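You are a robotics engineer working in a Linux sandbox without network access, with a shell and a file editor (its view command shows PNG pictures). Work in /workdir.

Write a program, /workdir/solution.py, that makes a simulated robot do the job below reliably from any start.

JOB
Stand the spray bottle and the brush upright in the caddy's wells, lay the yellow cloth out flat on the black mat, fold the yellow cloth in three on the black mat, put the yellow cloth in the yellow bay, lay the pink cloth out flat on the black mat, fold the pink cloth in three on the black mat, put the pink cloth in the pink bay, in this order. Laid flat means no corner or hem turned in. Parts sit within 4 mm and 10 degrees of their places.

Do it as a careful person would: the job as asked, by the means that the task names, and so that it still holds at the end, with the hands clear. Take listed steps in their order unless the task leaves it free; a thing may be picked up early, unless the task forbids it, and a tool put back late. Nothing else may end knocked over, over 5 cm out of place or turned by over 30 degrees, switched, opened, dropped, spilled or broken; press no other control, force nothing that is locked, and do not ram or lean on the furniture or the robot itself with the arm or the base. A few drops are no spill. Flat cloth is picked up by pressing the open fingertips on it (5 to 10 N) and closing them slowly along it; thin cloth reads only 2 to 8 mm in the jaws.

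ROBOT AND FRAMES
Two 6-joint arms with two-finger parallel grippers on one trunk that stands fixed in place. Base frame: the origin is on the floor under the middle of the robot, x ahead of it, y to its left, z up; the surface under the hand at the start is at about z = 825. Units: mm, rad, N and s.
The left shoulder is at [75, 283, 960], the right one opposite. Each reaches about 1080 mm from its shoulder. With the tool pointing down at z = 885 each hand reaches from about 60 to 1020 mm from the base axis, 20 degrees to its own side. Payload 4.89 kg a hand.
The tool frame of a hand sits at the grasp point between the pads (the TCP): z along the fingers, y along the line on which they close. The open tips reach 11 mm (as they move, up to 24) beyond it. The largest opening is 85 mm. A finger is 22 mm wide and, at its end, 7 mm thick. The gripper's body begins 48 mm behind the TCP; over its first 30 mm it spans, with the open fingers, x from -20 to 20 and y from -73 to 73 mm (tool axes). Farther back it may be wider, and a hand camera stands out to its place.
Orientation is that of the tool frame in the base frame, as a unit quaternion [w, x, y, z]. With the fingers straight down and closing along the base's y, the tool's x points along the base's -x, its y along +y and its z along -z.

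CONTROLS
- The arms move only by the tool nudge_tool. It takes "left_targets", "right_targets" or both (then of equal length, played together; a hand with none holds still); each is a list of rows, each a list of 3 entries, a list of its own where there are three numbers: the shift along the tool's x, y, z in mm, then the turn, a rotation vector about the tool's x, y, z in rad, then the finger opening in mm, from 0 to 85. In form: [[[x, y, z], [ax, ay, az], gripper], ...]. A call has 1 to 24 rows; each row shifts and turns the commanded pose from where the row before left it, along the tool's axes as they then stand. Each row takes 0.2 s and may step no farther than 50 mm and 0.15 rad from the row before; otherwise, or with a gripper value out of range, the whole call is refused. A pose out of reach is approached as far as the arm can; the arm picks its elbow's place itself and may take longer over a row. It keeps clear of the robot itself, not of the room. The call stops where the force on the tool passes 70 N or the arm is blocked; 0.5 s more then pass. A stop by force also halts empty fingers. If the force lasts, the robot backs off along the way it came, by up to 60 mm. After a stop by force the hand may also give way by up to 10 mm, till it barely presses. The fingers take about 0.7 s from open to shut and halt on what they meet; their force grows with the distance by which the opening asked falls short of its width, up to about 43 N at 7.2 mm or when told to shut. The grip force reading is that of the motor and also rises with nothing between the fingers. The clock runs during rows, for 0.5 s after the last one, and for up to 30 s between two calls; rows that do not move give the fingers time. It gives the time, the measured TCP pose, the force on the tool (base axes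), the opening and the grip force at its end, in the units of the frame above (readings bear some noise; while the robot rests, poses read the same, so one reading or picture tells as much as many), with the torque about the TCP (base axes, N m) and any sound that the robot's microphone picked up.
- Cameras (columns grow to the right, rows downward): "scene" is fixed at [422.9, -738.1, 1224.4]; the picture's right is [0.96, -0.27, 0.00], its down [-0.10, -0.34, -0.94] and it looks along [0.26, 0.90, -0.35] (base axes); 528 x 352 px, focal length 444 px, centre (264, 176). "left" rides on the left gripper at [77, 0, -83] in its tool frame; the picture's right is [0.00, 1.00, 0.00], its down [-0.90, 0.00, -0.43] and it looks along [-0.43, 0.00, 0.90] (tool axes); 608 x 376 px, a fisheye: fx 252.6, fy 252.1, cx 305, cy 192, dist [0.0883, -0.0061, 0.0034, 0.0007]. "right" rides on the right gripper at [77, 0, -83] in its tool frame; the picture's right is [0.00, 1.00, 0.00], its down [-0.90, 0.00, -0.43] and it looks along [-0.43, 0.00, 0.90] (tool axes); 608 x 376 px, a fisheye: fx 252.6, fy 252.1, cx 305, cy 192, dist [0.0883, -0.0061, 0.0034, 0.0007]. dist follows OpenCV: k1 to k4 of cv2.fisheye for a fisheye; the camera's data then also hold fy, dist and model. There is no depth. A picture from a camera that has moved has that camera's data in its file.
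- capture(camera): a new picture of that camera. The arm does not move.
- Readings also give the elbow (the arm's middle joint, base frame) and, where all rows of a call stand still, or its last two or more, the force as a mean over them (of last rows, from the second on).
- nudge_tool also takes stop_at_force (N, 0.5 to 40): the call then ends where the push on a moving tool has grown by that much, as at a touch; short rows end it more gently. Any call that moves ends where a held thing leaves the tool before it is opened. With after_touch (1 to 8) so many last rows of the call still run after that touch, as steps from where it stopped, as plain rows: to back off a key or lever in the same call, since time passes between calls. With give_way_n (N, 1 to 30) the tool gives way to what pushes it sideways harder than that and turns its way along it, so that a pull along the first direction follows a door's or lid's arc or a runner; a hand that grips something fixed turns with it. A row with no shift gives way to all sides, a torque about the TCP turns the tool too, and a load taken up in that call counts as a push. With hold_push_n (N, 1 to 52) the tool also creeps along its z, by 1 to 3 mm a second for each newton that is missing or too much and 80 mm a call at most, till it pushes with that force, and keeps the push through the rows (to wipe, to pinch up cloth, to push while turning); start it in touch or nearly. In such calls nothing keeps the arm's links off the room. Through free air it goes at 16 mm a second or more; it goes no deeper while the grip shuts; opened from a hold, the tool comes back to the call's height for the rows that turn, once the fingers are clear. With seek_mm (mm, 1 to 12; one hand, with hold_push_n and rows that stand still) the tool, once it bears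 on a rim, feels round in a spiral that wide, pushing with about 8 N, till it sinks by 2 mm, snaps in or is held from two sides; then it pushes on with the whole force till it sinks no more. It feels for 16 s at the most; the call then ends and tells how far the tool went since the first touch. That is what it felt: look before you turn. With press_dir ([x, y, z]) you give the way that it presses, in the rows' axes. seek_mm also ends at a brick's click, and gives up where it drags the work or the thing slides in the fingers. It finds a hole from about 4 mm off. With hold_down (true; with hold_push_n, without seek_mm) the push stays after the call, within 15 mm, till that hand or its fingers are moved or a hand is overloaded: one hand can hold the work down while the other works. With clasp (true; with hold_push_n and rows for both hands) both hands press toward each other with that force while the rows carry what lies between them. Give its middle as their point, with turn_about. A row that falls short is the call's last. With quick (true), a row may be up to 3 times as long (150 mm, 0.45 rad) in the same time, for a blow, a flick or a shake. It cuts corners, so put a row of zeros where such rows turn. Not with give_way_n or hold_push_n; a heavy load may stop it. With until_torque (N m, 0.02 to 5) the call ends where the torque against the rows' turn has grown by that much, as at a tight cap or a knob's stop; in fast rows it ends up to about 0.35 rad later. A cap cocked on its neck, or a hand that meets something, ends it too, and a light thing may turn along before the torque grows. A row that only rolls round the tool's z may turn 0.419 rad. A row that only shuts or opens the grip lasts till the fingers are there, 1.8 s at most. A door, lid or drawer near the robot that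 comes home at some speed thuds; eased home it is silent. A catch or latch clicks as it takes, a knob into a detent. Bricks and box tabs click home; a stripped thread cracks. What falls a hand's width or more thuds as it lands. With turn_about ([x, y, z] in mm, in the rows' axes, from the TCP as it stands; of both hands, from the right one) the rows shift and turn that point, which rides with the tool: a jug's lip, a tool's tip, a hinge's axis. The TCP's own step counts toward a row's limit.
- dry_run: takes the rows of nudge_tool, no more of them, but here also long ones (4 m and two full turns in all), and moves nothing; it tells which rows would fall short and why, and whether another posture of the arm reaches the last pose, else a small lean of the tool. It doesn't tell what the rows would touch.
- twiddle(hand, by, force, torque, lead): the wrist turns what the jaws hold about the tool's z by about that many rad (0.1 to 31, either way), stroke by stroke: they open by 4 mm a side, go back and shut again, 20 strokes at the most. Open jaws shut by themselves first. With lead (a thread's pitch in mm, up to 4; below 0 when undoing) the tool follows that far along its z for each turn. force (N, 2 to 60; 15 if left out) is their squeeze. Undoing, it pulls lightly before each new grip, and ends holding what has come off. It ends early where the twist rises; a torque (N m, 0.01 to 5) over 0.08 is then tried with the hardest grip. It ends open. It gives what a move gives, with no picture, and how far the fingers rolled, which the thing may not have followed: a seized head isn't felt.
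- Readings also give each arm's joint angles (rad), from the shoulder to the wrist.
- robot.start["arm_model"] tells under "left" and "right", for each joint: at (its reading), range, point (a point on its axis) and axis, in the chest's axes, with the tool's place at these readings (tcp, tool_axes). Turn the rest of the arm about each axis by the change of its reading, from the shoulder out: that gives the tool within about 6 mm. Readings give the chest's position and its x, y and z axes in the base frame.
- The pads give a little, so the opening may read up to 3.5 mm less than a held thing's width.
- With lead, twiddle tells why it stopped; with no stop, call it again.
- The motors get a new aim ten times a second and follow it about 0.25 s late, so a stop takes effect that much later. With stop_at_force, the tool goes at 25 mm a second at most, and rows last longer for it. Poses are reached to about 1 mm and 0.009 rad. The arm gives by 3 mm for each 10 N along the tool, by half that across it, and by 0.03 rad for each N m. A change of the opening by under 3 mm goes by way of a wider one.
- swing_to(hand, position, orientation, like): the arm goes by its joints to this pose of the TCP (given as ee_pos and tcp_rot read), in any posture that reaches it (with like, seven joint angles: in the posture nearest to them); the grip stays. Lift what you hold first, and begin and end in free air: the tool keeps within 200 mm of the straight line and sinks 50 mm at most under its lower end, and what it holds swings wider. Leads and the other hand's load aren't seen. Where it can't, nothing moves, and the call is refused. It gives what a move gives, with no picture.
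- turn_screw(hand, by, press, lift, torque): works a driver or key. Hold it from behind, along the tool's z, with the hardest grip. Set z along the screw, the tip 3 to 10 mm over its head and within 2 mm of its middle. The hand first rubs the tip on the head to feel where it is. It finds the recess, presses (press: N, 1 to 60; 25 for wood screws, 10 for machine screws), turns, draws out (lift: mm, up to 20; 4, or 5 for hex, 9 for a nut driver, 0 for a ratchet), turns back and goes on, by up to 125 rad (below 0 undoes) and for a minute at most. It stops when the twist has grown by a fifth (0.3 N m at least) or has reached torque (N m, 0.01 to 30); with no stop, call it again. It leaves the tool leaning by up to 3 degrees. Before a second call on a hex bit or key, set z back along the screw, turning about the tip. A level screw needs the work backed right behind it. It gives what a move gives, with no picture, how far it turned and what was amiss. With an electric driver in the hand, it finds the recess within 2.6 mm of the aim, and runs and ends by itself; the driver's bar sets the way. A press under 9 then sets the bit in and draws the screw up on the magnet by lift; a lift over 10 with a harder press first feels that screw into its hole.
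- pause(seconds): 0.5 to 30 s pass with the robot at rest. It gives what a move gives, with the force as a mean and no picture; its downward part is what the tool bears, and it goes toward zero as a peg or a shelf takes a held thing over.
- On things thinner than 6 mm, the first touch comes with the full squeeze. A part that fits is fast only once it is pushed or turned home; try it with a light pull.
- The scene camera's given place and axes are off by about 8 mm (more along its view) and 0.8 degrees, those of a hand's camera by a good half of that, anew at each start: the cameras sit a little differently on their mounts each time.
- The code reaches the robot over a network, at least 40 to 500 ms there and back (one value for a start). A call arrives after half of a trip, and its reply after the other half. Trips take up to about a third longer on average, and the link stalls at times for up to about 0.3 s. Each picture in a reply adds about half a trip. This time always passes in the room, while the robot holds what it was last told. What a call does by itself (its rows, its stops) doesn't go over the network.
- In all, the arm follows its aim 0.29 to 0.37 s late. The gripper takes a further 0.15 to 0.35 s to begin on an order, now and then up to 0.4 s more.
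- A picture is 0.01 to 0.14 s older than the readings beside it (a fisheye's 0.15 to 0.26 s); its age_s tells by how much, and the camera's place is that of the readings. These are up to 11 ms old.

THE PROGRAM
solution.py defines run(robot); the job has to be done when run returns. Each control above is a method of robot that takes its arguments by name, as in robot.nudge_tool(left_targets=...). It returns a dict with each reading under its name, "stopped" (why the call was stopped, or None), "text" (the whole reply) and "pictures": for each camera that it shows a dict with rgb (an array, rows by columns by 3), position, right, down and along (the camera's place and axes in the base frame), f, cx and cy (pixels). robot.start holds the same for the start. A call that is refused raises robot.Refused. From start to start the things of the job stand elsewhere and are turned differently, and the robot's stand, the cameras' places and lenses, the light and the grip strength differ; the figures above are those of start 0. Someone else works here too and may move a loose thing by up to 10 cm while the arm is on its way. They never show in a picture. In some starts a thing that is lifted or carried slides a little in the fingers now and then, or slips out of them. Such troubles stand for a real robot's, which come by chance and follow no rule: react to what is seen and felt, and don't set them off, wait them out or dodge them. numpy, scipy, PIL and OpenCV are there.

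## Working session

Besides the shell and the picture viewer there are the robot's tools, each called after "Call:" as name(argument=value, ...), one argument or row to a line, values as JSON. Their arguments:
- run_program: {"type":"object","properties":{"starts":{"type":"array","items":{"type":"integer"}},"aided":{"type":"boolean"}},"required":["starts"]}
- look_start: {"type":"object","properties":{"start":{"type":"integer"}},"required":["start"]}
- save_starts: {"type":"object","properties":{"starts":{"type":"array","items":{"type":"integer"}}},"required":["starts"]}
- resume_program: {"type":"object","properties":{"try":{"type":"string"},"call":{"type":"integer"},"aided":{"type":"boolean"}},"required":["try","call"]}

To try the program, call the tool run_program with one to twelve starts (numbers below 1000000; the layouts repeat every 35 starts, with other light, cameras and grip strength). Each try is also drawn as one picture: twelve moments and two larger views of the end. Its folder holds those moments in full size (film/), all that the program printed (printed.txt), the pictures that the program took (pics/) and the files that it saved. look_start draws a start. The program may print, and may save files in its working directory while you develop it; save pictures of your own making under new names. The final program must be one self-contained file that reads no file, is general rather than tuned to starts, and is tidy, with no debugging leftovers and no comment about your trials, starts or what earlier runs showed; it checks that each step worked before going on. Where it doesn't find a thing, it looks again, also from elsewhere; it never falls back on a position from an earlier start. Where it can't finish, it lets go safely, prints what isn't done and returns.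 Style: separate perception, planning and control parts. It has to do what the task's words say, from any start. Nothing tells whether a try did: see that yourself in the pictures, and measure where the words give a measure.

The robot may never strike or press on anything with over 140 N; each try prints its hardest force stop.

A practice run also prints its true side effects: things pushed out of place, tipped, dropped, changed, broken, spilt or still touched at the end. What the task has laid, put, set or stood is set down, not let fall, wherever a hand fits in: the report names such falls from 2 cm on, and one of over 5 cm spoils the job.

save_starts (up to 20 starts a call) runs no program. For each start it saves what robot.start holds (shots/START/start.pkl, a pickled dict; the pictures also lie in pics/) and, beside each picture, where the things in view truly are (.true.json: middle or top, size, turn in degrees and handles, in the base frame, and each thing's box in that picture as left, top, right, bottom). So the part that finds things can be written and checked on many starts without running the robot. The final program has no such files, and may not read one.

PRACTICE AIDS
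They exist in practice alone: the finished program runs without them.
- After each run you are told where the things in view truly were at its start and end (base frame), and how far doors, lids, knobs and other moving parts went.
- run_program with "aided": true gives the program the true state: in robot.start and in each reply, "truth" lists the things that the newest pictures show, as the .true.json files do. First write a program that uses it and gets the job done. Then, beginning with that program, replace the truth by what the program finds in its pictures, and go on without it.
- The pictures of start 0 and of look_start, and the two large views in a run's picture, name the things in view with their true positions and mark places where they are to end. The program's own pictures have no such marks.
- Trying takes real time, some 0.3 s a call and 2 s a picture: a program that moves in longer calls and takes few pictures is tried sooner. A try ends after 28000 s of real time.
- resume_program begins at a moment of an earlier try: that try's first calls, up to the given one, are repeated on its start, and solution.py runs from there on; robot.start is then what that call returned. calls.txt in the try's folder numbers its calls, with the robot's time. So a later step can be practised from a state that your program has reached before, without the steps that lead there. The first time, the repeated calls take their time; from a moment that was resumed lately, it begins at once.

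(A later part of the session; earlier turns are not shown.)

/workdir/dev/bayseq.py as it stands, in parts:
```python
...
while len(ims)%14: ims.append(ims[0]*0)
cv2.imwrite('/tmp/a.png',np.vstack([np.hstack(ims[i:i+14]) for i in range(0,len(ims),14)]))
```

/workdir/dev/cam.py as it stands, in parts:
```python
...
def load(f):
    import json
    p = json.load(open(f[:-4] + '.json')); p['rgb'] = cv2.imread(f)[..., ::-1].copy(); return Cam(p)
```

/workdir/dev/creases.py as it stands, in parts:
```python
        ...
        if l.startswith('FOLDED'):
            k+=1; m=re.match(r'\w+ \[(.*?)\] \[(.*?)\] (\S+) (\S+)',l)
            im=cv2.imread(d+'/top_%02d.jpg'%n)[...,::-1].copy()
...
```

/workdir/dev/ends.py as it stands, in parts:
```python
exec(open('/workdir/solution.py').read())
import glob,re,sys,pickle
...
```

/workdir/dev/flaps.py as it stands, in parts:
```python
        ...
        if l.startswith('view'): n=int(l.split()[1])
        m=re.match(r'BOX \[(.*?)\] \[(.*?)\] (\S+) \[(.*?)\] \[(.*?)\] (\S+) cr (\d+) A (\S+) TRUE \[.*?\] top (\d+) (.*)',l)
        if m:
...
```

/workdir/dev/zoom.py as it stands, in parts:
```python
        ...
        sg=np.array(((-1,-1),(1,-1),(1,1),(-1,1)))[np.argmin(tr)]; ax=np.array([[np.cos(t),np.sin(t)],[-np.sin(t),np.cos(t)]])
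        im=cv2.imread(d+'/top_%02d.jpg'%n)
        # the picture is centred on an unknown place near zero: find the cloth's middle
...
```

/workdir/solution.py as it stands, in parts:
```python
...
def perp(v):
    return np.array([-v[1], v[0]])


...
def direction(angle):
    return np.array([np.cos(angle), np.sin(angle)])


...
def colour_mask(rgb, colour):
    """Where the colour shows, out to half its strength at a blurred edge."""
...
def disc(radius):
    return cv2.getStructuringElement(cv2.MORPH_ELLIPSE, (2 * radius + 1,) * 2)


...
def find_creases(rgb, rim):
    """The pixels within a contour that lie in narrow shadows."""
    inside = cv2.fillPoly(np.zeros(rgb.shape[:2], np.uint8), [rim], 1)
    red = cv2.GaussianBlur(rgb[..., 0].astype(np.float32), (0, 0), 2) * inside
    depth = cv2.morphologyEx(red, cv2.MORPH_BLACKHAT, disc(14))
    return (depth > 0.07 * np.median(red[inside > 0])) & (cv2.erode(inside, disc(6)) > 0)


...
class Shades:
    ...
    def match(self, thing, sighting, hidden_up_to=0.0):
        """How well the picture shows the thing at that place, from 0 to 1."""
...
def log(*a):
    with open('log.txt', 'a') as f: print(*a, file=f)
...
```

```bash
cd /workdir && ls -d runs/019* ; grep -h -B1 -A4 PLAIN runs/019_*/log.txt | head -60; grep -n -B12 -A22 "PLAIN" runs/019_start*/solution.py | head -70 | cut -d- -f2- | cut -c1-220
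```

```text
runs/019_start1120
runs/019_start1121
runs/019_start1123
runs/019_start1126
runs/019_start1129
runs/019_start1131
runs/019_start1133
runs/019_start1137
runs/019_start1140
runs/019_start1142
runs/019_start1148
runs/019_start1152
view 12 area 41643 hid 0 [(-45, 123, 90), (-61, -124, 90), (104, -131, 96), (120, 112, 73)]
PLAIN [28.4 -4.4] [170. 246.] -3.3 3.5 False TRUE [16.7 -3.2  2. ] top 18 -64,-122,3 104,-131,3 122,114,1 -47,124,1
view 13 area 41771 hid 11 [(-47, 125, 86), (-64, -123, 94), (118, 112, 87)]
view 14 area 41717 hid 0 [(-47, 123, 90), (-63, -123, 88), (101, -132, 96), (118, 112, 83)]
FOLDED [25.9 -4.4] [170. 247.] -3.5 3.3 False TRUE [13.8 -3.2  2. ] top 14 -66,-123,2 102,-132,4 120,113,1 -47,125,1
 shut t 318.5 l w3.0 r w1.9 wall 1000
--
view 16 area 20243 hid 0 [(-50, 118, 25), (-66, -121, 94), (9, -133, 61), (31, 121, 54)]
PLAIN [-16.2  -2.8] [ 81. 252.] -4.7 4.3 True TRUE [-15.9  -3.1   5. ] top 21 -68,-121,2 9,-129,4 30,118,12 -42,125,1
view 17 area 20123 hid 47 [(-52, 120, 33), (-68, -116, 55), (31, 125, 43)]
view 18 area 20291 hid 0 [(-50, 118, 30), (-66, -119, 82), (10, -133, 58), (34, 122, 47)]
FOLDED [-14.2  -2.6] [ 81. 251.] -5.0 6.8 True TRUE [-15.1  -2.4   4. ] top 22 -67,-120,2 11,-129,1 32,118,13 -52,118,8
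   caddyfit grow -0.60 {'p-10': (0.3, 52), 'p0-1': (-0.2, 20), 'p01': (-0.1, 20), 'p10': (0.3, 53), 'y-10': (-0.2, 53), 'y0-1': (0.0, 20), 'y01': (-0.1, 20), 'y10': (-0.2, 53)}
--
view 25 area 41145 hid 0 [(-46, 136, 61), (-35, -114, 85), (118, -109, 90), (121, 132, 96)]
PLAIN [37.4 10.9] [170. 248.] -0.0 10.1 False TRUE [26.6 10.9  3. ] top 18 -35,-113,3 120,-112,1 123,132,3 -47,134,1
view 26 area 40816 hid 142 [(-48, 136, 83), (117, 131, 93)]
view 27 area 40742 hid 0 [(-48, 133, 83), (-39, -117, 43), (111, -113, 93), (119, 128, 91)]
FOLDED [33.5  8.9] [169. 248.] -1.1 11.4 False TRUE [21.7 10.2  3. ] top 16 -42,-112,1 112,-115,1 120,130,3 -49,135,2
 shut t 554.3 l w3.0 r w2.8 wall 1894
--
view 29 area 21091 hid 0 [(-46, 133, 88), (-47, -116, 74), (29, -121, 87), (32, 136, 73)]
PLAIN [-8.4  8.4] [ 84. 253.] -0.6 3.6 True TRUE [-8.7  9.6  5. ] top 25 -49,-111,16 26,-116,15 30,132,1 -48,134,1
view 30 area 20662 hid 34 [(-45, 134, 93), (31, 139, 38)]
view 31 area 21057 hid 0 [(-45, 132, 99), (-49, -112, 48), (30, -121, 70), (33, 137, 74)]
FOLDED [-6.6  8.5] [ 85. 252.] -0.6 4.5 True TRUE [-7.3  9.6  4. ] top 17 -50,-112,7 26,-116,16 31,132,1 -47,134,2
   caddyfit grow -1.09 {'p-10': (0.1, 53), 'p0-1': (-0.2, 20), 'p01': (-0.2, 20), 'p10': (-0.1, 53), 'y0-1': (-0.6, 2), 'y01': (0.1, 3), 'y10': (2.0, 27)}
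--
view 19 area 40786 hid 0 [(-33, 130, 79), (-52, -122, 98), (114, -127, 93), (119, 117, 83)]
PLAIN [36.  -2.1] [166. 248.] -2.6 5.8 False TRUE [26.7 -2.7  2. ] top 18 -52,-124,3 116,-129,1 120,117,1 -32,124,12
view 20 area 41183 hid 0 [(-36, 129, 87), (-54, -120, 98), (110, -129, 94), (122, 115, 84)]
FOLDED [34.6 -2.4] [167. 248.] -3.5 3.8 False TRUE [24.5 -3.4  2. ] top 14 -55,-124,1 111,-132,1 123,115,1 -36,125,9
 shut t 455.9 l w2.2 r w2.5 wall 1441
 pinched t 457.3 l w2.2 r w2.5 wall 1447
--
view 22 area 20425 hid 0 [(-33, 126, 71), (-54, -121, 50), (23, -130, 70), (42, 122, 58)]
PLAIN [-5.8 -1.4] [ 81. 253.] -4.4 2.9 True TRUE [-5.2 -2.   4. ] top 20 -54,-123,1 23,-128,2 41,119,2 -34,125,8
view 23 area 20219 hid 0 [(-32, 128, 69), (-52, -121, 95), (24, -129, 76), (43, 126, 51)]
FOLDED [-3.4  1.1] [ 81. 252.] -4.2 3.8 True TRUE [-3.8 -2.   4. ] top 16 -53,-122,1 24,-128,1 41,119,1 -34,123,6
   caddyfit grow -0.66 {'p-10': (1.0, 52), 'p0-1': (-0.2, 20), 'p01': (-0.3, 20), 'p10': (0.3, 53), 'y-10': (-0.2, 53), 'y0-1': (-0.2, 20), 'y01': (-0.2, 20), 'y10': (-0.0, 53)}
CADDY [ 774.3 -152.2  829. ] -44.82
--
view 17 area 41464 hid 0 [(-50, 122, 91), (-53, -125, 88), (111, -126, 98), (116, 116, 88)]
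PLAIN [30.9 -2.9] [169. 247.] -0.8 3.1 False TRUE [19.9 -3.5  2. ] top 18 -52,-125,9 113,-128,1 118,115,4 -50,120,4
view 18 area 41347 hid 0 [(-51, 122, 80), (-54, -126, 92), (110, -124, 97), (112, 117, 72)]
FOLDED [28.7 -2.5] [168. 248.] -0.2 4.0 False TRUE [17.8 -2.8  2. ] top 14 -54,-126,5 112,-127,1 113,117,4 -52,121,2
 shut t 440.8 l w2.5 r w2.5 wall 1483
 pinched t 442.0 l w2.5 r w2.5 wall 1489
--
view 19 area 20169 hid 0 [(-45, 126, 64), (-52, -125, 88), (25, -127, 78), (25, 127, 34)]
PLAIN [-13.   -0.5] [ 80. 254.] -0.4 3.1 True TRUE [-11.9  -2.8   4. ] top 21 -52,-127,3 25,-127,1 26,120,2 -50,122,1
view 20 area 20185 hid 0 [(-52, 122, 93), (-50, -125, 87), (26, -128, 83), (23, 128, 46)]
FOLDED [-12.2  -0.1] [ 80. 252.] 0.7 3.8 True TRUE [-10.5  -2.8   4. ] top 18 -52,-126,3 25,-127,1 23,122,2 -52,120,2
   caddyfit grow -0.52 {'p-10': (0.3, 52), 'p0-1': (-0.1, 20), 'p01': (-0.1, 20), 'p10': (0.2, 53), 'y-10': (-0.1, 53), 'y0-1': (-0.2, 20), 'y01': (-0.2, 20), 'y10': (-0.2, 53)}
CADDY [ 773.6 -152.1  829. ] -44.9
--
view 34 area 38841 hid 0 [(-27, 127, 18), (-37, -125, 56), (117, -128, 98), (122, 118, 99)]
PLAIN [42.6 -3.5] [157. 248.] -1.7 7.2 False TRUE [27.7 -2.8  3. ] top 18 -36,-124,2 119,-129,1 125,118,1 -28,122,3
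view 35 area 38289 hid 0 [(-31, 124, 86), (-44, -124, 86), (107, -130, 90), (117, 115, 97)]
FOLDED [36.6 -4. ] [155. 248.] -2.7 2.9 False TRUE [26.9 -3.5  3. ] top 18 -44,-124,1 108,-132,1 119,115,1 -31,124,3
1947-        work = self.work
1948-        for side, floor, width in ((-1, 2.0, CLOTH_SIDE - FIRST_FLAP), (1, 4.0, STRIP_WIDTH)):
1949-            across = -side * box.axes[0]
1950-            rims = {h: Corner(box.hem_point(0, side, SIDE[h] * (box.size[1] / 2 - HEM_MARGIN)), across, 1.0) for h in HANDS}
1951-            pinches = self.planner.pair(rims, HEM_INSET, HEM_OPENING)
1952-            if pinches and not work.pinch(pinches):
1953-                work.pinch({h: p._replace(at=p.at + 6 * across) for h, p in pinches.items() if h not in work.held})
1954-            if len(work.held) < 2:
1955-                work.undo_pinch(list(work.held))
1956-                return None
1957-            places = work.turn_over(box.point((side * (width - box.size[0] / 2), 0)), across, floor)
1958-            self.last_seen = box.point((-side * (box.size[0] - width) / 2, 0))
runs/019_start1120/solution.py:1959:            if PEEK: DEBUG_folded(self, 'PLAIN', Box(self.survey()))
1960-            work.comb({h: at - 16 * across for h, at in places.items()}, across, {h: p.yaw for h, p in pinches.items()}, floor)
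1961-            box = Box(self.survey())
1962-            DEBUG_folded(self, 'FOLDED', box)
1963-            if not box.folded_to(width) and not DEBUG_lenient(self):
1964-                return None
1965-        return box
1966-
1967-    # Putting away
1968-
1969-    def _bay(self):
1970-        caddy = self.scene.obstacles.caddy
1971-        return Frame(caddy.world(BAYS[self.colour]), caddy.yaw)
1972-
1973-    def _scoop(self, box):
1974-        """Takes the strip's near edge with all its layers: the outer fingers start on the mat beside it."""
1975-        a, b = box.axes
1976-        pinches = {}
1977-        for hand in HANDS:
1978-            rim = Corner(box.hem_point(0, -1, SIDE[hand] * (box.size[1] / 2 - SCOOP_MARGIN)), a, 1.0)
1979-            options = self.planner.pinches(hand, rim, SCOOP_OPENING / 2 - SCOOP_GAP, SCOOP_OPENING)
1980-            if not options:
1981-                return False
-
1947-        work = self.work
1948-        for side, floor, width in ((-1, 2.0, CLOTH_SIDE - FIRST_FLAP), (1, 4.0, STRIP_WIDTH)):
1949-            across = -side * box.axes[0]
1950-            rims = {h: Corner(box.hem_point(0, side, SIDE[h] * (box.size[1] / 2 - HEM_MARGIN)), across, 1.0) for h in HANDS}
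1951-            pinches = self.planner.pair(rims, HEM_INSET, HEM_OPENING)
1952-            if pinches and not work.pinch(pinches):
1953-                work.pinch({h: p._replace(at=p.at + 6 * across) for h, p in pinches.items() if h not in work.held})
1954-            if len(work.held) < 2:
1955-                work.undo_pinch(list(work.held))
1956-                return None
1957-            places = work.turn_over(box.point((side * (width - box.size[0] / 2), 0)), across, floor)
1958-            self.last_seen = box.point((-side * (box.size[0] - width) / 2, 0))
runs/019_start1121/solution.py:1959:            if PEEK: DEBUG_folded(self, 'PLAIN', Box(self.survey()))
1960-            work.comb({h: at - 16 * across for h, at in places.items()}, across, {h: p.yaw for h, p in pinches.items()}, floor)
1961-            box = Box(self.survey())
1962-            DEBUG_folded(self, 'FOLDED', box)
1963-            if not box.folded_to(width) and not DEBUG_lenient(self):
1964-                return None
1965-        return box
1966-
1967-    # Putting away
1968-
1969-    def _bay(self):
1970-        caddy = self.scene.obstacles.caddy
1971-        return Frame(caddy.world(BAYS[self.colour]), caddy.yaw)
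1972-
1973-    def _scoop(self, box):
1974-        """Takes the strip's near edge with all its layers: the outer fingers start on the mat beside it."""
1975-        a, b = box.axes
1976-        pinches = {}
1977-        for hand in HANDS:
1978-            rim = Corner(box.hem_point(0, -1, SIDE[hand] * (box.size[1] / 2 - SCOOP_MARGIN)), a, 1.0)
1979-            options = self.planner.pinches(hand, rim, SCOOP_OPENING / 2 - SCOOP_GAP, SCOOP_OPENING)
1980-            if not options:
```

```bash
cd /workdir && cat src/32_grips.py | sed -n 150,260p; cat src/40_control.py src/41_bench.py
```

```text
        inward = {h: -SIDE[h] * lane.left - lane.drag * (lane is not DIAGONAL_LANE) for h in HANDS}
        turns = {h: wrap(heading(inward[h]) - heading(pinches[h].bisector), swing) for h in HANDS}
        ends = {h: lane.middle + SIDE[h] * lane.half * lane.left + turned(from_tip(pinches[h]), turns[h]) for h in HANDS}
        places = {h: [self.mat.world(ends[h] - t * lane.drag) for t in (290, 0)] for h in HANDS}
        if not all(in_roll_range(h, p, pinches[h].yaw + turns[h]) for h in HANDS for p in places[h]):
            return None
        gaps = [gap_between(self.pose(left), self.pose(right, h)) for h in (0.0, 40.0)]
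        slack = {h: self.mat.world(SIDE[h] * (norm(left.at - right.at) - 7) / 2 * lane.left) for h in HANDS}
        hoisted = []
        for t in (0.0, 0.5, 1.0):
            yaws = {h: pinches[h].yaw + swing * (1 - t) + turns[h] * t for h in HANDS}
            gaps.append(gap_between(*(Pose(places[h][1], yaws[h], 0.0, UPRIGHT) for h in HANDS)))
            hoisted.append(gap_between(*(Pose(slack[h], yaws[h], 0.0, turned(pinches[h].lean, swing)) for h in HANDS)))
        rolled = sum(abs(pinches[h].yaw - arm_heading(h, places[h][1])) for h in HANDS)
        across_hem = sum(abs(turned(pinches[h].inward, turns[h]) @ lane.drag) for h in HANDS)
        merit = lane.merit + min(*gaps, 20.0) + 15 * across_hem - rolled - 4 * abs(swing) - 30 * norm(left.lean)
        return Lay(lane, pinches, turns, ends, merit) if min(gaps) > LEAST_GAP and min(hoisted) > -2 else None

    def pair(self, corners, inset, opening):
        """A pinch for each hand at its own place on the rim, with the most room between the hands."""
        options = [{LEFT: left, RIGHT: right} for left in self.pinches(LEFT, corners[LEFT], inset, opening)
                   for right in self.pinches(RIGHT, corners[RIGHT], inset, opening)]
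        return max(options, key=lambda o: min(gap_between(self.pose(o[LEFT]), self.pose(o[RIGHT])), 60.0), default=None)

    def view(self, hand, centre, looks, yaw):
        """A pose from which a hand's camera sees the table round a place, looking along one of these ways."""
        height, ahead = (231.0, 24.0) if hand == RIGHT else (180.0, -10.0)
        poses = [Pose(self.mat.world(centre + ahead * look, height), self.mat.yaw + heading(look) + k * 2 * np.pi,
                      OPEN, UPRIGHT) for look in looks for k in (-1, 0, 1)]
        pose = min((p for p in poses if in_roll_range(hand, p.p, p.yaw)), key=lambda p: abs(p.yaw - yaw))
        while not reaches(hand, pose.p):
            pose = pose._replace(p=pose.p - np.r_[10 * outward(hand, pose.p), 0.0])
        return pose

    def free_yaw(self, hand, places, yaw):
        """The yaw nearest to the given one at which shut fingers stand freely on these places."""
        def merit(turn):
            poses = [Pose(self.mat.world(at), yaw + turn, 0.0, UPRIGHT) for at in places]
            allowed = all(in_roll_range(hand, pose.p, pose.yaw) for pose in poses)
            return allowed, min(15.0, *(self.obstacles.room(hand, pose) for pose in poses)), -abs(turn)
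        return yaw + max(deg(np.arange(-180, 181, 20.0)), key=merit)


def square_for(box):
    """The flat cloth's place nearest to a box that lies well within the mat: middle and axes."""
    angle = np.clip(box.angle, -deg(5), deg(5))
    play = MAT_SIDE / 2 - 14 - HALF * (np.cos(angle) + abs(np.sin(angle)))
    return np.clip(box.centre, -play, play), np.array([direction(angle), perp(direction(angle))])


def corner_moves(box):
    """For each corner of a box, the place to press and the shift that brings it to its place on the mat."""
    centre, axes = square_for(box)
    moves = {}
    for signs in BOX_CORNERS:
        tip, goal = box.tip(signs), centre + np.array(signs) * HALF @ axes
        sharp = tip.trust > 0.3
        moves[signs] = (tip.at + (16 if sharp else 38) * box.inward(signs), goal - (tip.at if sharp else box.corner(signs)))
    return moves


def by_hand(moves, pair):
    right, left = sorted(pair, key=lambda signs: 1.1 * signs[1] - signs[0])
    return {LEFT: moves[left], RIGHT: moves[right]}


def smoothing_moves(box):
    """Which two corners to draw where: by hand, the place to press and its shift."""
    moves = corner_moves(box)
    pull = {signs: -shift @ box.inward(signs) for signs, (_, shift) in moves.items()}
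    if norm(square_for(box)[0] - box.centre) > 16:
        return by_hand(moves, sorted(BOX_CORNERS, key=pull.get)[2:])
    diagonals = BOX_CORNERS[::2], BOX_CORNERS[1::2]
    return by_hand(moves, max(diagonals, key=lambda pair: sum(norm(moves[s][1]) + pull[s] for s in pair)))


def stretching_moves(box):
    """The moves that draw a wave out where the cloth is narrowest from hem to hem; None if it has none."""
    low, high = min(map(box.narrowest, (0, 1)), key=lambda ends: norm(ends[1] - ends[0]))
    short, out = CLOTH_SIDE - norm(high - low), unit(high - low)
    if short < 4:
        return None
    ends = {tuple(side * out): (end - 14 * side * out, side * (short / 2 + 1) * out) for side, end in ((-1, low), (1, high))}
    return by_hand(ends, list(ends))


def drawing_moves(box, leading):
    """The moves that draw the cloth back from the hem that led its way, to roll that out from beneath.

    None if that hem is not short, or if the mat leaves no room.
    """
    k = np.argmax(np.abs(box.axes @ leading))
    side = -int(np.sign(box.axes[k] @ leading))
    back, (low, high) = side * box.axes[k], box.narrowest(k)
    short, pair = CLOTH_SIDE - norm(high - low), [signs for signs in BOX_CORNERS if signs[k] == side]
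    length = min(2 * short + 6, MAT_SIDE / 2 + 4 - box.centre @ back - box.size[k] / 2)
    if short < 9 or length < short + 8 or set(pair) & set(box.blunt_corners()):
        return None
    moves = {s: (at, shift + (length + (box.corner(s) - box.tip(s).at - shift) @ back) * back)
             for s, (at, shift) in corner_moves(box).items()}
    return by_hand(moves, pair)


def unrolling_moves(box, signs, on_top):
    """The moves that roll a turned corner out: one on top is stroked outward, one beneath drawn inward."""
    moves, opposite = corner_moves(box), (-signs[0], -signs[1])
    depth, inward = box.missing(signs), box.inward(signs)
    start, length = (0.7 * depth + 6, -2 * depth - 12) if on_top else (8.0, 1.6 * depth + 12)
    moves[signs] = (box.corner(signs) + (depth + start) * inward, length * inward)
    moves[opposite] = (moves[opposite][0], np.zeros(2))
    return by_hand(moves, (signs, opposite))


# ----------------------------------------------------------------------------
# Control: the two hands
# ----------------------------------------------------------------------------

MAX_ROWS, ROW_TURN = 24, 0.145
GIVE = 0.3                      # mm that the arm yields along the tool for each newton


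class Hands:
    """Moves the hands to poses in the base frame and keeps the latest readings."""

    def __init__(self, robot):
        self.robot, self.reading = robot, robot.start
        self.aim = {h: self._measured(h, min(self.width(h), OPEN)) for h in HANDS}
        self.mount_error = {h: np.zeros(6) for h in HANDS}

    def pos(self, hand):
        return np.array(self.reading[hand + "_ee_pos"], float) + TIP * self.axes(hand)[:, 2]

    def axes(self, hand):
        w, x, y, z = self.reading[hand + "_tcp_rot"]
        return Rotation.from_quat([x, y, z, w]).as_matrix()

    def width(self, hand):
        return float(self.reading[hand + "_gripper_width"])

    def force(self, hand):
        return np.array(self.reading[hand + "_ft_force"], float)

    def look(self, hand):
        picture = self.robot.capture(camera=hand)["pictures"][hand]
        return View(picture, hand, self.width(hand), self.mount_error[hand])

    def move(self, goals, step=45.0, rest=0, **options):
        """Takes each hand through its poses, both in step. False if the move ended early."""
        return self.play(self.paths(goals, step, rest), **options)

    def paths(self, goals, step=45.0, rest=0):
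        goals = {h: [g] if isinstance(g, Pose) else list(g) for h, g in goals.items()}
        at = {h: self.aim[h] for h in goals}
        paths = {h: [] for h in goals}
        for leg in range(max(len(g) for g in goals.values())):
            to = {h: Pose(*(old if new is None else new for old, new in zip(at[h], g[min(leg, len(g) - 1)])))
                  for h, g in goals.items()}
            rows = int(np.ceil(max(self._rows_needed(at[h], to[h], step) for h in goals)))
            for h in goals:
                paths[h] += [blend(at[h], to[h], k / rows)._replace(grip=to[h].grip) for k in range(1, rows + 1)]
            at = to
        return {h: path + path[-1:] * rest for h, path in paths.items()}

    def least_gap(self, paths):
        """How near the hands come to each other on these paths."""
        rows = len(next(iter(paths.values())))
        return min(gap_between(*(paths[h][k] if h in paths else self.aim[h] for h in HANDS)) for k in range(rows))

    @staticmethod
    def _rows_needed(a, b, step):
        return max(norm(b.p - a.p) / step, np.hypot(b.yaw - a.yaw, norm(b.lean - a.lean)) / ROW_TURN, 1)

    def play(self, paths, **options):
        DEBUG_gap(self, paths)
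        if self.least_gap(paths) < min(gap_between(*self.aim.values()), 0.0) - 7:
            raise Failed("the hands are in each other's way")
        for first in range(0, len(next(iter(paths.values()))), MAX_ROWS):
            part = {h: path[first:first + MAX_ROWS] for h, path in paths.items()}
            rows = {h + "_targets": self._rows(h, path) for h, path in part.items()}
            self.reading = self.robot.nudge_tool(**rows, **options)
            arrived = [self._follow(h, path, options) for h, path in part.items()]
            if self.reading["stopped"] or not all(arrived):
                DEBUG_stop(self, part, arrived)
                return False
        return True

    def press(self, paths, push, **options):
        """Plays paths while the hands keep pushing straight down."""
        options["hold_push_n"] = push
        if len(paths) == 1:
            (hand,) = paths
            options["press_dir"] = (-UP @ tool_axes(self.aim[hand])).tolist()
        return self.play(paths, **options)

    def _rows(self, hand, path):
        rows, last = [], self.aim[hand]
        for pose in path:
            back = tool_axes(last).T
            turn = Rotation.from_matrix(back @ tool_axes(pose)).as_rotvec()
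            rows.append([(back @ (tcp(pose) - tcp(last))).tolist(), turn.tolist(), float(np.clip(pose.grip, 0, OPEN))])
            last = pose
        return rows

    def _measured(self, hand, grip):
        yaw, lean = yaw_and_lean(self.axes(hand))
        return Pose(self.pos(hand), wrap(yaw, arm_heading(hand, self.pos(hand))), grip, lean)

    def _follow(self, hand, path, options):
        """Keeps the aim in step with the robot's commanded pose. False if the hand fell short."""
        end = path[-1]
        here = self._measured(hand, end.grip)
        askew = Rotation.from_matrix(tool_axes(end).T @ self.axes(hand)).magnitude()
        pressed = "hold_push_n" in options
        arrived = (norm(end.p - here.p) < 15.0 or pressed) and askew < 0.06
        DEBUG_follow(self, hand, path, here, askew, options)
        if self.reading["stopped"] or not arrived:
            self.aim[hand] = end._replace(p=here.p) if askew < 0.02 else here
        elif pressed:
            self.aim[hand] = end._replace(p=here.p - GIVE * self.force(hand)[2] * UP)
        elif norm(self.force(hand)) < 4.0 and norm(end.p - here.p) > 1.5:
            self.aim[hand] = end._replace(p=here.p)
        else:
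            self.aim[hand] = end
        return arrived


# ----------------------------------------------------------------------------
# Control: getting about over the table
# ----------------------------------------------------------------------------

PARKED = {LEFT: (-150.0, 330.0), RIGHT: (60.0, -310.0)}
STROKE_PUSH = 3.0


class Bench:
    """The hands at work over the mat."""

    def __init__(self, hands, mat):
        self.hands, self.mat = hands, mat

    def where(self, hand):
        return self.mat.local(self.hands.aim[hand].p)

    def parked(self, hand):
        p = self.mat.world(PARKED[hand], 200.0)
        middle = arm_heading(hand, p)
        return Pose(p, np.clip(self.hands.aim[hand].yaw, middle - 2.2, middle + 2.2), OPEN, UPRIGHT)

    def alone(self, hand, goal):
        """Takes one hand to a pose and the other out of its way."""
        self.travel({hand: goal, OTHER[hand]: self.parked(OTHER[hand])})

    def stroke(self, shifts):
        """Slides fingertips that nearly touch along the surface while they press on it."""
        goals = {h: Pose(self.hands.aim[h].p + self.mat.along(shift)) for h, shift in shifts.items()}
        paths = self.hands.paths(goals, step=6.0)
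        self.hands.press({h: [self.hands.aim[h]] * 4 + path for h, path in paths.items()}, STROKE_PUSH)

    def clear(self):
        """Lowers whatever the hands still hold till it bears, lets it go and parks both hands."""
        hands = self.hands
        for hand in HANDS:
            if hands.aim[hand].grip == 0 and hands.width(hand) > LEAST_CLOTH:
                hands.move({hand: Pose(self.mat.world(self.where(hand), 12.0))}, step=4.0, stop_at_force=3.0)
                hands.move({hand: Pose(grip=min(hands.width(hand) + 25, OPEN))})
                hands.move({hand: raised(hands.aim[hand], 60.0)})
        self.travel({h: self.parked(h) for h in HANDS})

    def _route(self, hand, goal, detour=0.0):
        """Up, across and down to a pose; a detour leads round by a place farther from the other hand."""
        aim, here, there = self.hands.aim[hand], self.where(hand), self.mat.local(goal.p)
        if norm((there - here)[:2]) < 45 and abs(goal.yaw - aim.yaw) < 0.5 and not detour:
            return [goal]
        other = self.where(OTHER[hand])[:2]
        start, end = (self.mat.world(p[:2] + detour * unit(p[:2] - other), max(p[2], CLEAR)) for p in (here, there))
        return [within_reach(hand, aim._replace(p=start)), within_reach(hand, goal._replace(p=end)), goal]

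    def travel(self, goals):
        """Takes hands to their poses: together, or one by one where they would meet."""
        orders = ([list(goals)], [[h] for h in goals], [[h] for h in reversed(goals)])
        ways = [(order, detour) for detour in (0.0, 40.0, 90.0) for order in orders]
        least = min(LEAST_GAP, gap_between(*(self.hands.aim[h] for h in HANDS))) - 2
        way = next((way for way in ways if self._gap_on(goals, *way) >= least), None)
        if way is None and len(goals) == 2:
            self.hands.move({h: self._route(h, self.parked(h), 40.0) for h in HANDS})
            way = max(ways, key=lambda way: self._gap_on(goals, *way))
        if way is None:
            way = max(ways, key=lambda way: self._gap_on(goals, *way))
        for group in way[0]:
            self.hands.move({h: self._route(h, goals[h], way[1]) for h in group})

    def _gap_on(self, goals, order, detour):
        hands, start, gaps = self.hands, dict(self.hands.aim), []
        for group in order:
            paths = hands.paths({h: self._route(h, goals[h], detour) for h in group})
            gaps.append(hands.least_gap(paths))
            hands.aim.update({h: path[-1] for h, path in paths.items()})
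        hands.aim = start
        return min(gaps)
```

```bash
cd /workdir && cat > dev/plain.py <<'E'
exec(open('/workdir/solution.py').read())
import glob,re,sys
ims=[];want=int(sys.argv[1])
for d in sorted(glob.glob('/workdir/runs/019_*')):
    n=0;k=0
    for l in open(d+'/log.txt'):
        if l.startswith('view'): n=int(l.split()[1])
        if l.startswith('CLOTH'): colour=l.split()[1]
        if l.startswith('PLAIN') or (l.startswith('FOLDED') and ims and ims[-1][1]):
            m=re.match(r'\w+ \[(.*?)\] \[(.*?)\] (\S+) (\S+)',l)
            c=np.array(m[1].split(),float); s=np.array(m[2].split(),float); a=np.radians(float(m[3])); ax=np.array([direction(a),perp(direction(a))])
            if (s[0]>125)!=(want==1): continue
            im=cv2.imread(d+'/top_%02d.jpg'%n)[...,::-1].copy()
            cc=im[500:580,500:580].reshape(-1,3).mean(0); colour='yellow' if cc[1]>cc[2]+20 else 'pink'
            mask=cv2.morphologyEx(colour_mask(im,colour).astype(np.uint8),cv2.MORPH_OPEN,disc(3))
            rim=max(cv2.findContours(mask,cv2.RETR_EXTERNAL,cv2.CHAIN_APPROX_NONE)[0],key=cv2.contourArea)
            cr=find_creases(im,rim)
            im=cv2.convertScaleAbs(im,alpha=1.2)
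            cs=cv2.findContours(cr.astype(np.uint8),cv2.RETR_EXTERNAL,cv2.CHAIN_APPROX_NONE)[0]; cv2.drawContours(im,cs,-1,(0,0,255),1)
            w=200 if want==1 else 125
            im=cv2.resize(im[540-290:540+290,540-w:540+w,::-1],None,fx=.5,fy=.5,interpolation=cv2.INTER_AREA)
            top=re.search(r'top (\d+)',l)
            cv2.putText(im,'%s:%d %s%s'%(d[-4:],n,l[0],top[1] if top else ''),(2,12),0,0.45,(255,255,0),1)
            ims.append((im,l.startswith('PLAIN')))
ims=[i[0] for i in ims]; cols=8 if want==1 else 12
while len(ims)%cols: ims.append(ims[0]*0)
cv2.imwrite('/tmp/a.png',np.vstack([np.hstack(ims[i:i+cols]) for i in range(0,len(ims),cols)]))
print(len(ims))
E
python3 dev/plain.py 2; cp /tmp/a.png /tmp/b.png; python3 dev/plain.py 1
```

```text
36
40
```

View /tmp/a.png

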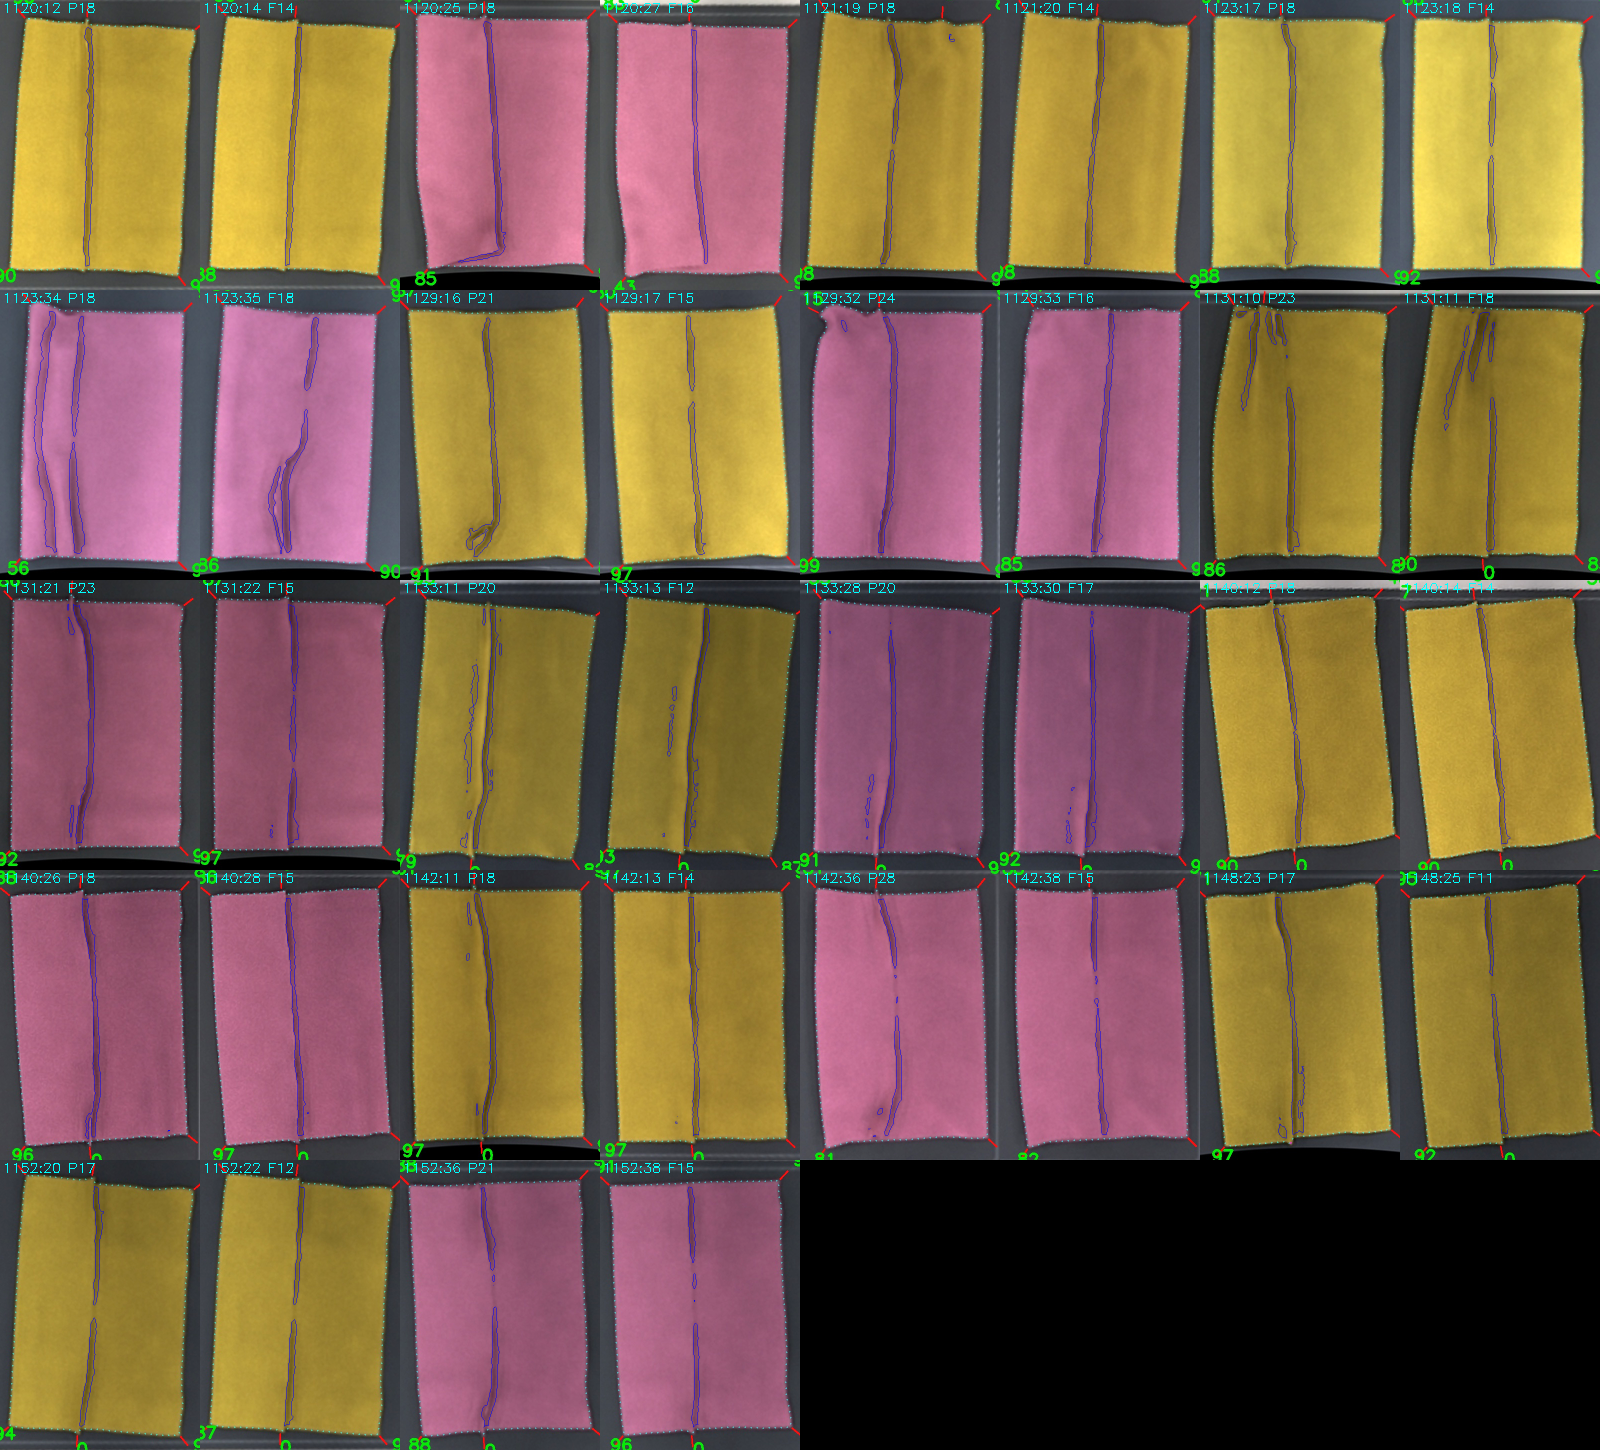

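View /tmp/b.png

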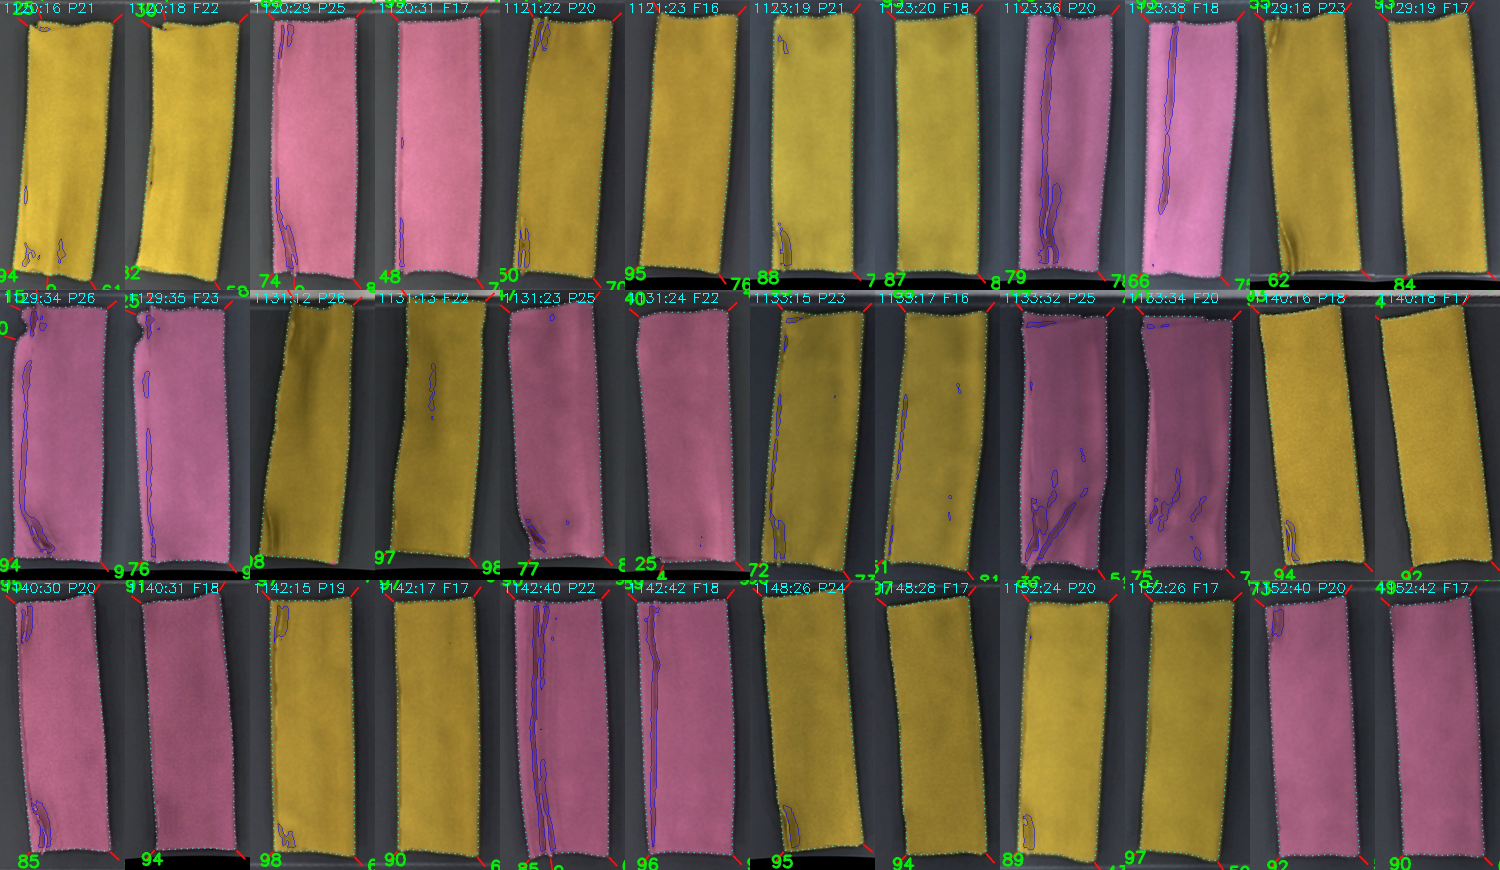

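```bash
cd /workdir && python3 dev/drag.py 021 022 023 024 025; python3 - <<'E'
import pickle,numpy as np
R=pickle.load(open('/tmp/drag.pk','rb'))
for run in ('021','022','023','024','025'):
    print(run, sorted(int(r[3]) for r in R if r[0]==1 and r[1][:3]==run))
    print('   ', sorted((int(r[2]),int(r[3])) for r in R if r[0]==2 and r[1][:3]==run))
E
grep -h "^FIRST_FLAP" runs/02[1-5]_start*/solution.py | uniq
```

```text
1 139 [-9. -7. -5. -3. -1.] [-10.  -8.  -6.  -3.   1.]
   0211168:10 w 248->162 m3 [-6. -8.] 303.9 ['2.4', '2.5']
   0211169:23 w 247->167 m4 [ -6. -10.] 626.8 ['2.4', '2.7']
   0211171:10 w 249->149 m15 [-6. 24.] 244.2 ['2.2', '2.9']
   0211172:12 w 247->160 m6 [-2. -9.] 267.2 ['2.7', '2.6']
   0211173:12 w 249->164 m7 [-8. -8.] 283.0 ['2.9', '2.6']
   0211173:20 w 249->169 m14 [-4. -1.] 498.5 ['1.6', '2.6']
   0211174:11 w 247->169 m4 [-17.  -6.] 260.8 ['2.0', '2.6']
   0211175:12 w 247->170 m14 [-7. 11.] 281.7 ['1.0', '2.9']
   0211176:15 w 246->154 m4 [  3. -11.] 282.4 ['2.9', '2.6']
   0211178:26 w 247->159 m6 [-14.  -9.] 595.8 ['2.4', '2.4']
   0221179:25 w 247->145 m16 [31. 42.] 593.2 ['2.2', '1.9']
   0221179:29 w 245->168 m5 [-8. -6.] 664.4 ['2.5', '2.3']
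   0221181:12 w 250->153 m4 [54. 38.] 284.9 ['2.6', '2.5']
   0221181:21 w 246->155 m4 [ -8. -11.] 441.8 ['2.3', '2.1']
   0221182:16 w 245->165 m7 [-9. -2.] 386.1 ['2.6', '2.6']
   0221185:12 w 249->156 m10 [-6. 40.] 252.7 ['2.4', '2.1']
   0221185:22 w 246->149 m7 [37. -7.] 498.1 ['1.9', '2.5']
   0221185:34 w 248->163 m5 [ -6. -11.] 716.9 ['2.3', '2.6']
   0221186:17 w 248->166 m6 [ -8. -10.] 343.0 ['2.5', '2.8']
   0231191:24 w 247->162 m5 [-9. -5.] 541.0 ['2.5', '2.1']
   0231191:50 w 248->158 m9 [ -7. -10.] 1107.0 ['2.7', '2.5']
   0231194:35 w 245->166 m8 [-10. -10.] 648.3 ['2.5', '2.8']
   0231197:16 w 244->159 m9 [24. -6.] 360.0 ['3.0', '3.0']
   0231198:46 w 245->151 m25 [-12.  17.] 1170.9 ['2.5', '2.6']
   0231199:37 w 246->159 m11 [-17.  10.] 779.9 ['3.0', '2.7']
   0231200:32 w 248->159 m6 [-12.  -9.] 627.9 ['3.1', '2.9']
   0231201:10 w 247->166 m8 [-7. -8.] 265.1 ['2.4', '2.4']
   0231201:23 w 247->156 m7 [-10. -13.] 599.2 ['2.6', '2.8']
   0231202:20 w 248->157 m5 [-11. -11.] 480.2 ['3.0', '2.7']
   0241206:64 w 245->164 m33 [14. -8.] 1322.6 ['3.6', '1.7']
   0241207:37 w 245->119 m10 [ 7. 10.] 884.8 ['2.2', '2.2']
   0241207:45 w 248->154 m11 [-12.  33.] 1048.1 ['2.8', '2.3']
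   0241208:43 w 248->159 m5 [ -9. -10.] 1134.6 ['3.7', '2.6']
   0241209:42 w 241->155 m26 [-33.  -2.] 882.8 ['2.4', '3.5']
   0241214:20 w 247->158 m15 [ 37. -10.] 459.3 ['2.8', '2.4']
   0241214:37 w 247->167 m11 [-7. -9.] 840.0 ['2.6', '2.6']
   0251215:12 w 246->156 m5 [ -7. -11.] 274.4 ['2.9', '2.4']
   0251216:21 w 248->160 m6 [-6. -8.] 515.4 ['2.4', '2.9']
   0251217:16 w 248->156 m4 [-2. -9.] 392.5 ['2.8', '2.3']
   0251218:18 w 247->168 m3 [ -2. -10.] 397.9 ['2.5', '1.8']
   0251219:11 w 245->165 m4 [-9. -8.] 296.3 ['2.8', '2.5']
   0251219:20 w 247->157 m6 [-12. -13.] 552.2 ['2.2', '3.1']
   0251220:11 w 248->169 m6 [-10.  -3.] 273.1 ['2.3', '2.5']
   0251220:25 w 244->156 m5 [ -9. -10.] 570.3 ['2.3', '2.1']
   0251223:22 w 244->169 m15 [ 7. -8.] 542.8 ['2.5', '2.7']
   0251223:27 w 246->159 m9 [  3. -12.] 637.4 ['2.5', '2.8']
   0251224:12 w 249->159 m7 [-8. -8.] 280.5 ['2.6', '2.8']
   0251225:21 w 248->156 m5 [-14. -15.] 549.0 ['2.5', '2.7']
2 129 [-7. -5. -3. -1. 21.] [-7. -5. -3. -0.  9.]
   0211168:11 w 162->79 m8 [ -5. -13.] 333.4 ['2.8', '2.4']
   0211170:28 w 158->70 m5 [53. 13.] 642.6 ['3.2', '3.2']
   0211170:54 w 166->86 m20 [ 3. -1.] 1222.7 ['2.0', '2.3']
   0211172:13 w 160->88 m7 [49.  7.] 293.7 ['2.5', '2.4']
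   0211177:22 w 165->90 m3 [-4.  9.] 523.0 ['1.9', '2.2']
   0211178:27 w 159->87 m3 [52. -1.] 622.8 ['2.7', '2.4']
   0221180:51 w 168->81 m7 [ -5. -10.] 1167.7 ['2.9', '2.0']
   0221181:22 w 155->85 m4 [-9. -4.] 468.1 ['2.9', '2.3']
   0221181:31 w 171->91 m4 [ 7. 11.] 696.0 ['2.4', '3.0']
   0221182:17 w 165->82 m5 [-7. -9.] 412.2 ['2.7', '2.4']
   0221183:40 w 162->79 m12 [ 52. -14.] 771.6 ['2.2', '2.8']
   0221185:13 w 156->84 m9 [59. 41.] 276.1 ['2.8', '2.5']
   0221187:35 w 157->86 m12 [-7. 47.] 850.6 ['2.2', '2.3']
   0221190:44 w 163->88 m10 [25.  1.] 997.5 ['3.1', '2.5']
   0231191:60 w 169->81 m4 [-9. -4.] 1343.8 ['2.6', '2.5']
   0231193:14 w 166->81 m4 [-9. -9.] 342.2 ['2.4', '3.0']
   0231195:27 w 168->82 m5 [-8. -3.] 625.6 ['2.4', '3.2']
   0231199:38 w 159->85 m11 [54.  2.] 812.8 ['2.3', '2.5']
   0231200:33 w 159->71 m7 [50.  2.] 655.1 ['2.6', '2.8']
   0231201:24 w 156->84 m5 [-5. -9.] 626.0 ['2.2', '2.8']
   0241204:24 w 166->83 m12 [-5.  5.] 518.4 ['3.0', '2.5']
   0241204:31 w 169->80 m7 [47. -8.] 638.9 ['2.8', '2.9']
   0241207:46 w 154->93 m7 [-10.  33.] 1073.1 ['2.2', '2.5']
   0241207:56 w 171->81 m4 [-3. 16.] 1307.7 ['2.6', '2.8']
   0241208:17 w 166->87 m7 [ -4. -11.] 420.0 ['3.2', '2.3']
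   0241214:21 w 158->87 m8 [27. 23.] 484.6 ['2.7', '2.2']
   0251215:13 w 156->84 m4 [58. 16.] 302.0 ['2.5', '2.3']
   0251216:22 w 160->88 m6 [ 2. 36.] 540.2 ['2.7', '2.9']
   0251217:17 w 156->82 m4 [-22.  -9.] 418.0 ['3.0', '2.6']
   0251218:27 w 166->78 m14 [-7. 48.] 635.3 ['2.4', '2.7']
   0251219:12 w 165->88 m10 [-1. -9.] 324.9 ['2.5', '2.4']
   0251219:21 w 157->88 m16 [-9. 42.] 580.3 ['2.6', '2.8']
   0251219:32 w 168->84 m10 [17. -2.] 845.6 ['2.4', '2.3']
   0251223:28 w 159->91 m6 [9. 0.] 665.6 ['2.8', '2.8']
   0251224:13 w 159->113 m27 [20. -0.] 307.2 ['2.4', '3.0']
   0251224:28 w 162->78 m6 [49. 52.] 650.7 ['1.9', '2.7']
   0251225:22 w 156->91 m5 [31. 16.] 577.5 ['3.0', '2.9']
021 [149, 154, 158, 159, 160, 161, 162, 164, 165, 165, 165, 166, 167, 167, 167, 167, 167, 167, 169, 169, 169, 169, 169, 169, 170, 172]
    [(154, 83), (158, 70), (159, 87), (160, 88), (161, 86), (162, 79), (164, 88), (165, 80), (165, 81), (165, 90), (166, 86), (167, 80), (167, 80), (167, 81), (167, 82), (167, 84), (167, 84), (169, 80), (169, 81), (169, 82), (169, 82), (169, 82), (169, 82), (170, 81), (172, 89)]
022 [145, 149, 153, 155, 156, 157, 162, 163, 163, 165, 165, 166, 166, 167, 167, 167, 167, 168, 168, 168, 168, 168, 168, 169, 169, 169, 170, 171, 171]
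    [(155, 85), (156, 84), (157, 86), (162, 79), (163, 88), (163, 88), (165, 82), (165, 89), (166, 84), (166, 85), (167, 81), (167, 88), (167, 89), (167, 92), (168, 81), (168, 81), (168, 82), (168, 82), (168, 84), (168, 85), (169, 81), (169, 81), (169, 86), (170, 82), (171, 82), (171, 91)]
023 [151, 156, 157, 158, 159, 159, 159, 161, 162, 164, 166, 166, 166, 166, 166, 166, 167, 167, 167, 168, 168, 168, 168, 168, 168, 169, 169, 169, 169, 170, 170]
    [(156, 84), (157, 89), (158, 84), (159, 71), (159, 85), (159, 90), (161, 86), (162, 91), (164, 89), (166, 80), (166, 81), (166, 81), (166, 81), (166, 87), (166, 89), (167, 80), (167, 89), (167, 90), (168, 81), (168, 82), (168, 84), (168, 84), (168, 86), (168, 90), (169, 80), (169, 81), (169, 81), (169, 82), (170, 84), (170, 85)]
024 [119, 123, 154, 155, 158, 159, 161, 164, 165, 165, 166, 166, 166, 166, 167, 167, 167, 167, 168, 168, 168, 168, 169, 169, 171]
    [(154, 93), (158, 87), (159, 85), (161, 88), (165, 86), (165, 90), (166, 82), (166, 83), (166, 87), (166, 91), (167, 80), (167, 82), (167, 84), (167, 84), (168, 81), (168, 83), (168, 87), (168, 92), (169, 80), (169, 82), (171, 81)]
025 [156, 156, 156, 156, 157, 159, 159, 160, 162, 162, 165, 165, 166, 166, 167, 167, 167, 168, 168, 168, 168, 168, 169, 169, 169, 169, 169, 169]
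    [(156, 82), (156, 84), (156, 89), (156, 91), (157, 88), (159, 91), (159, 113), (160, 88), (162, 78), (162, 89), (165, 88), (165, 89), (166, 78), (166, 90), (167, 90), (167, 90), (167, 92), (168, 81), (168, 84), (168, 86), (168, 91), (168, 93), (169, 82), (169, 85), (169, 88), (169, 91), (169, 93)]
FIRST_FLAP, STRIP_WIDTH = 78.0, 84.0
FIRST_FLAP, STRIP_WIDTH = 78.0, 86.0
FIRST_FLAP, STRIP_WIDTH, SECOND_BEND = 79.0, 86.0, 3.0      # the second fold draws its hinge in a little
```

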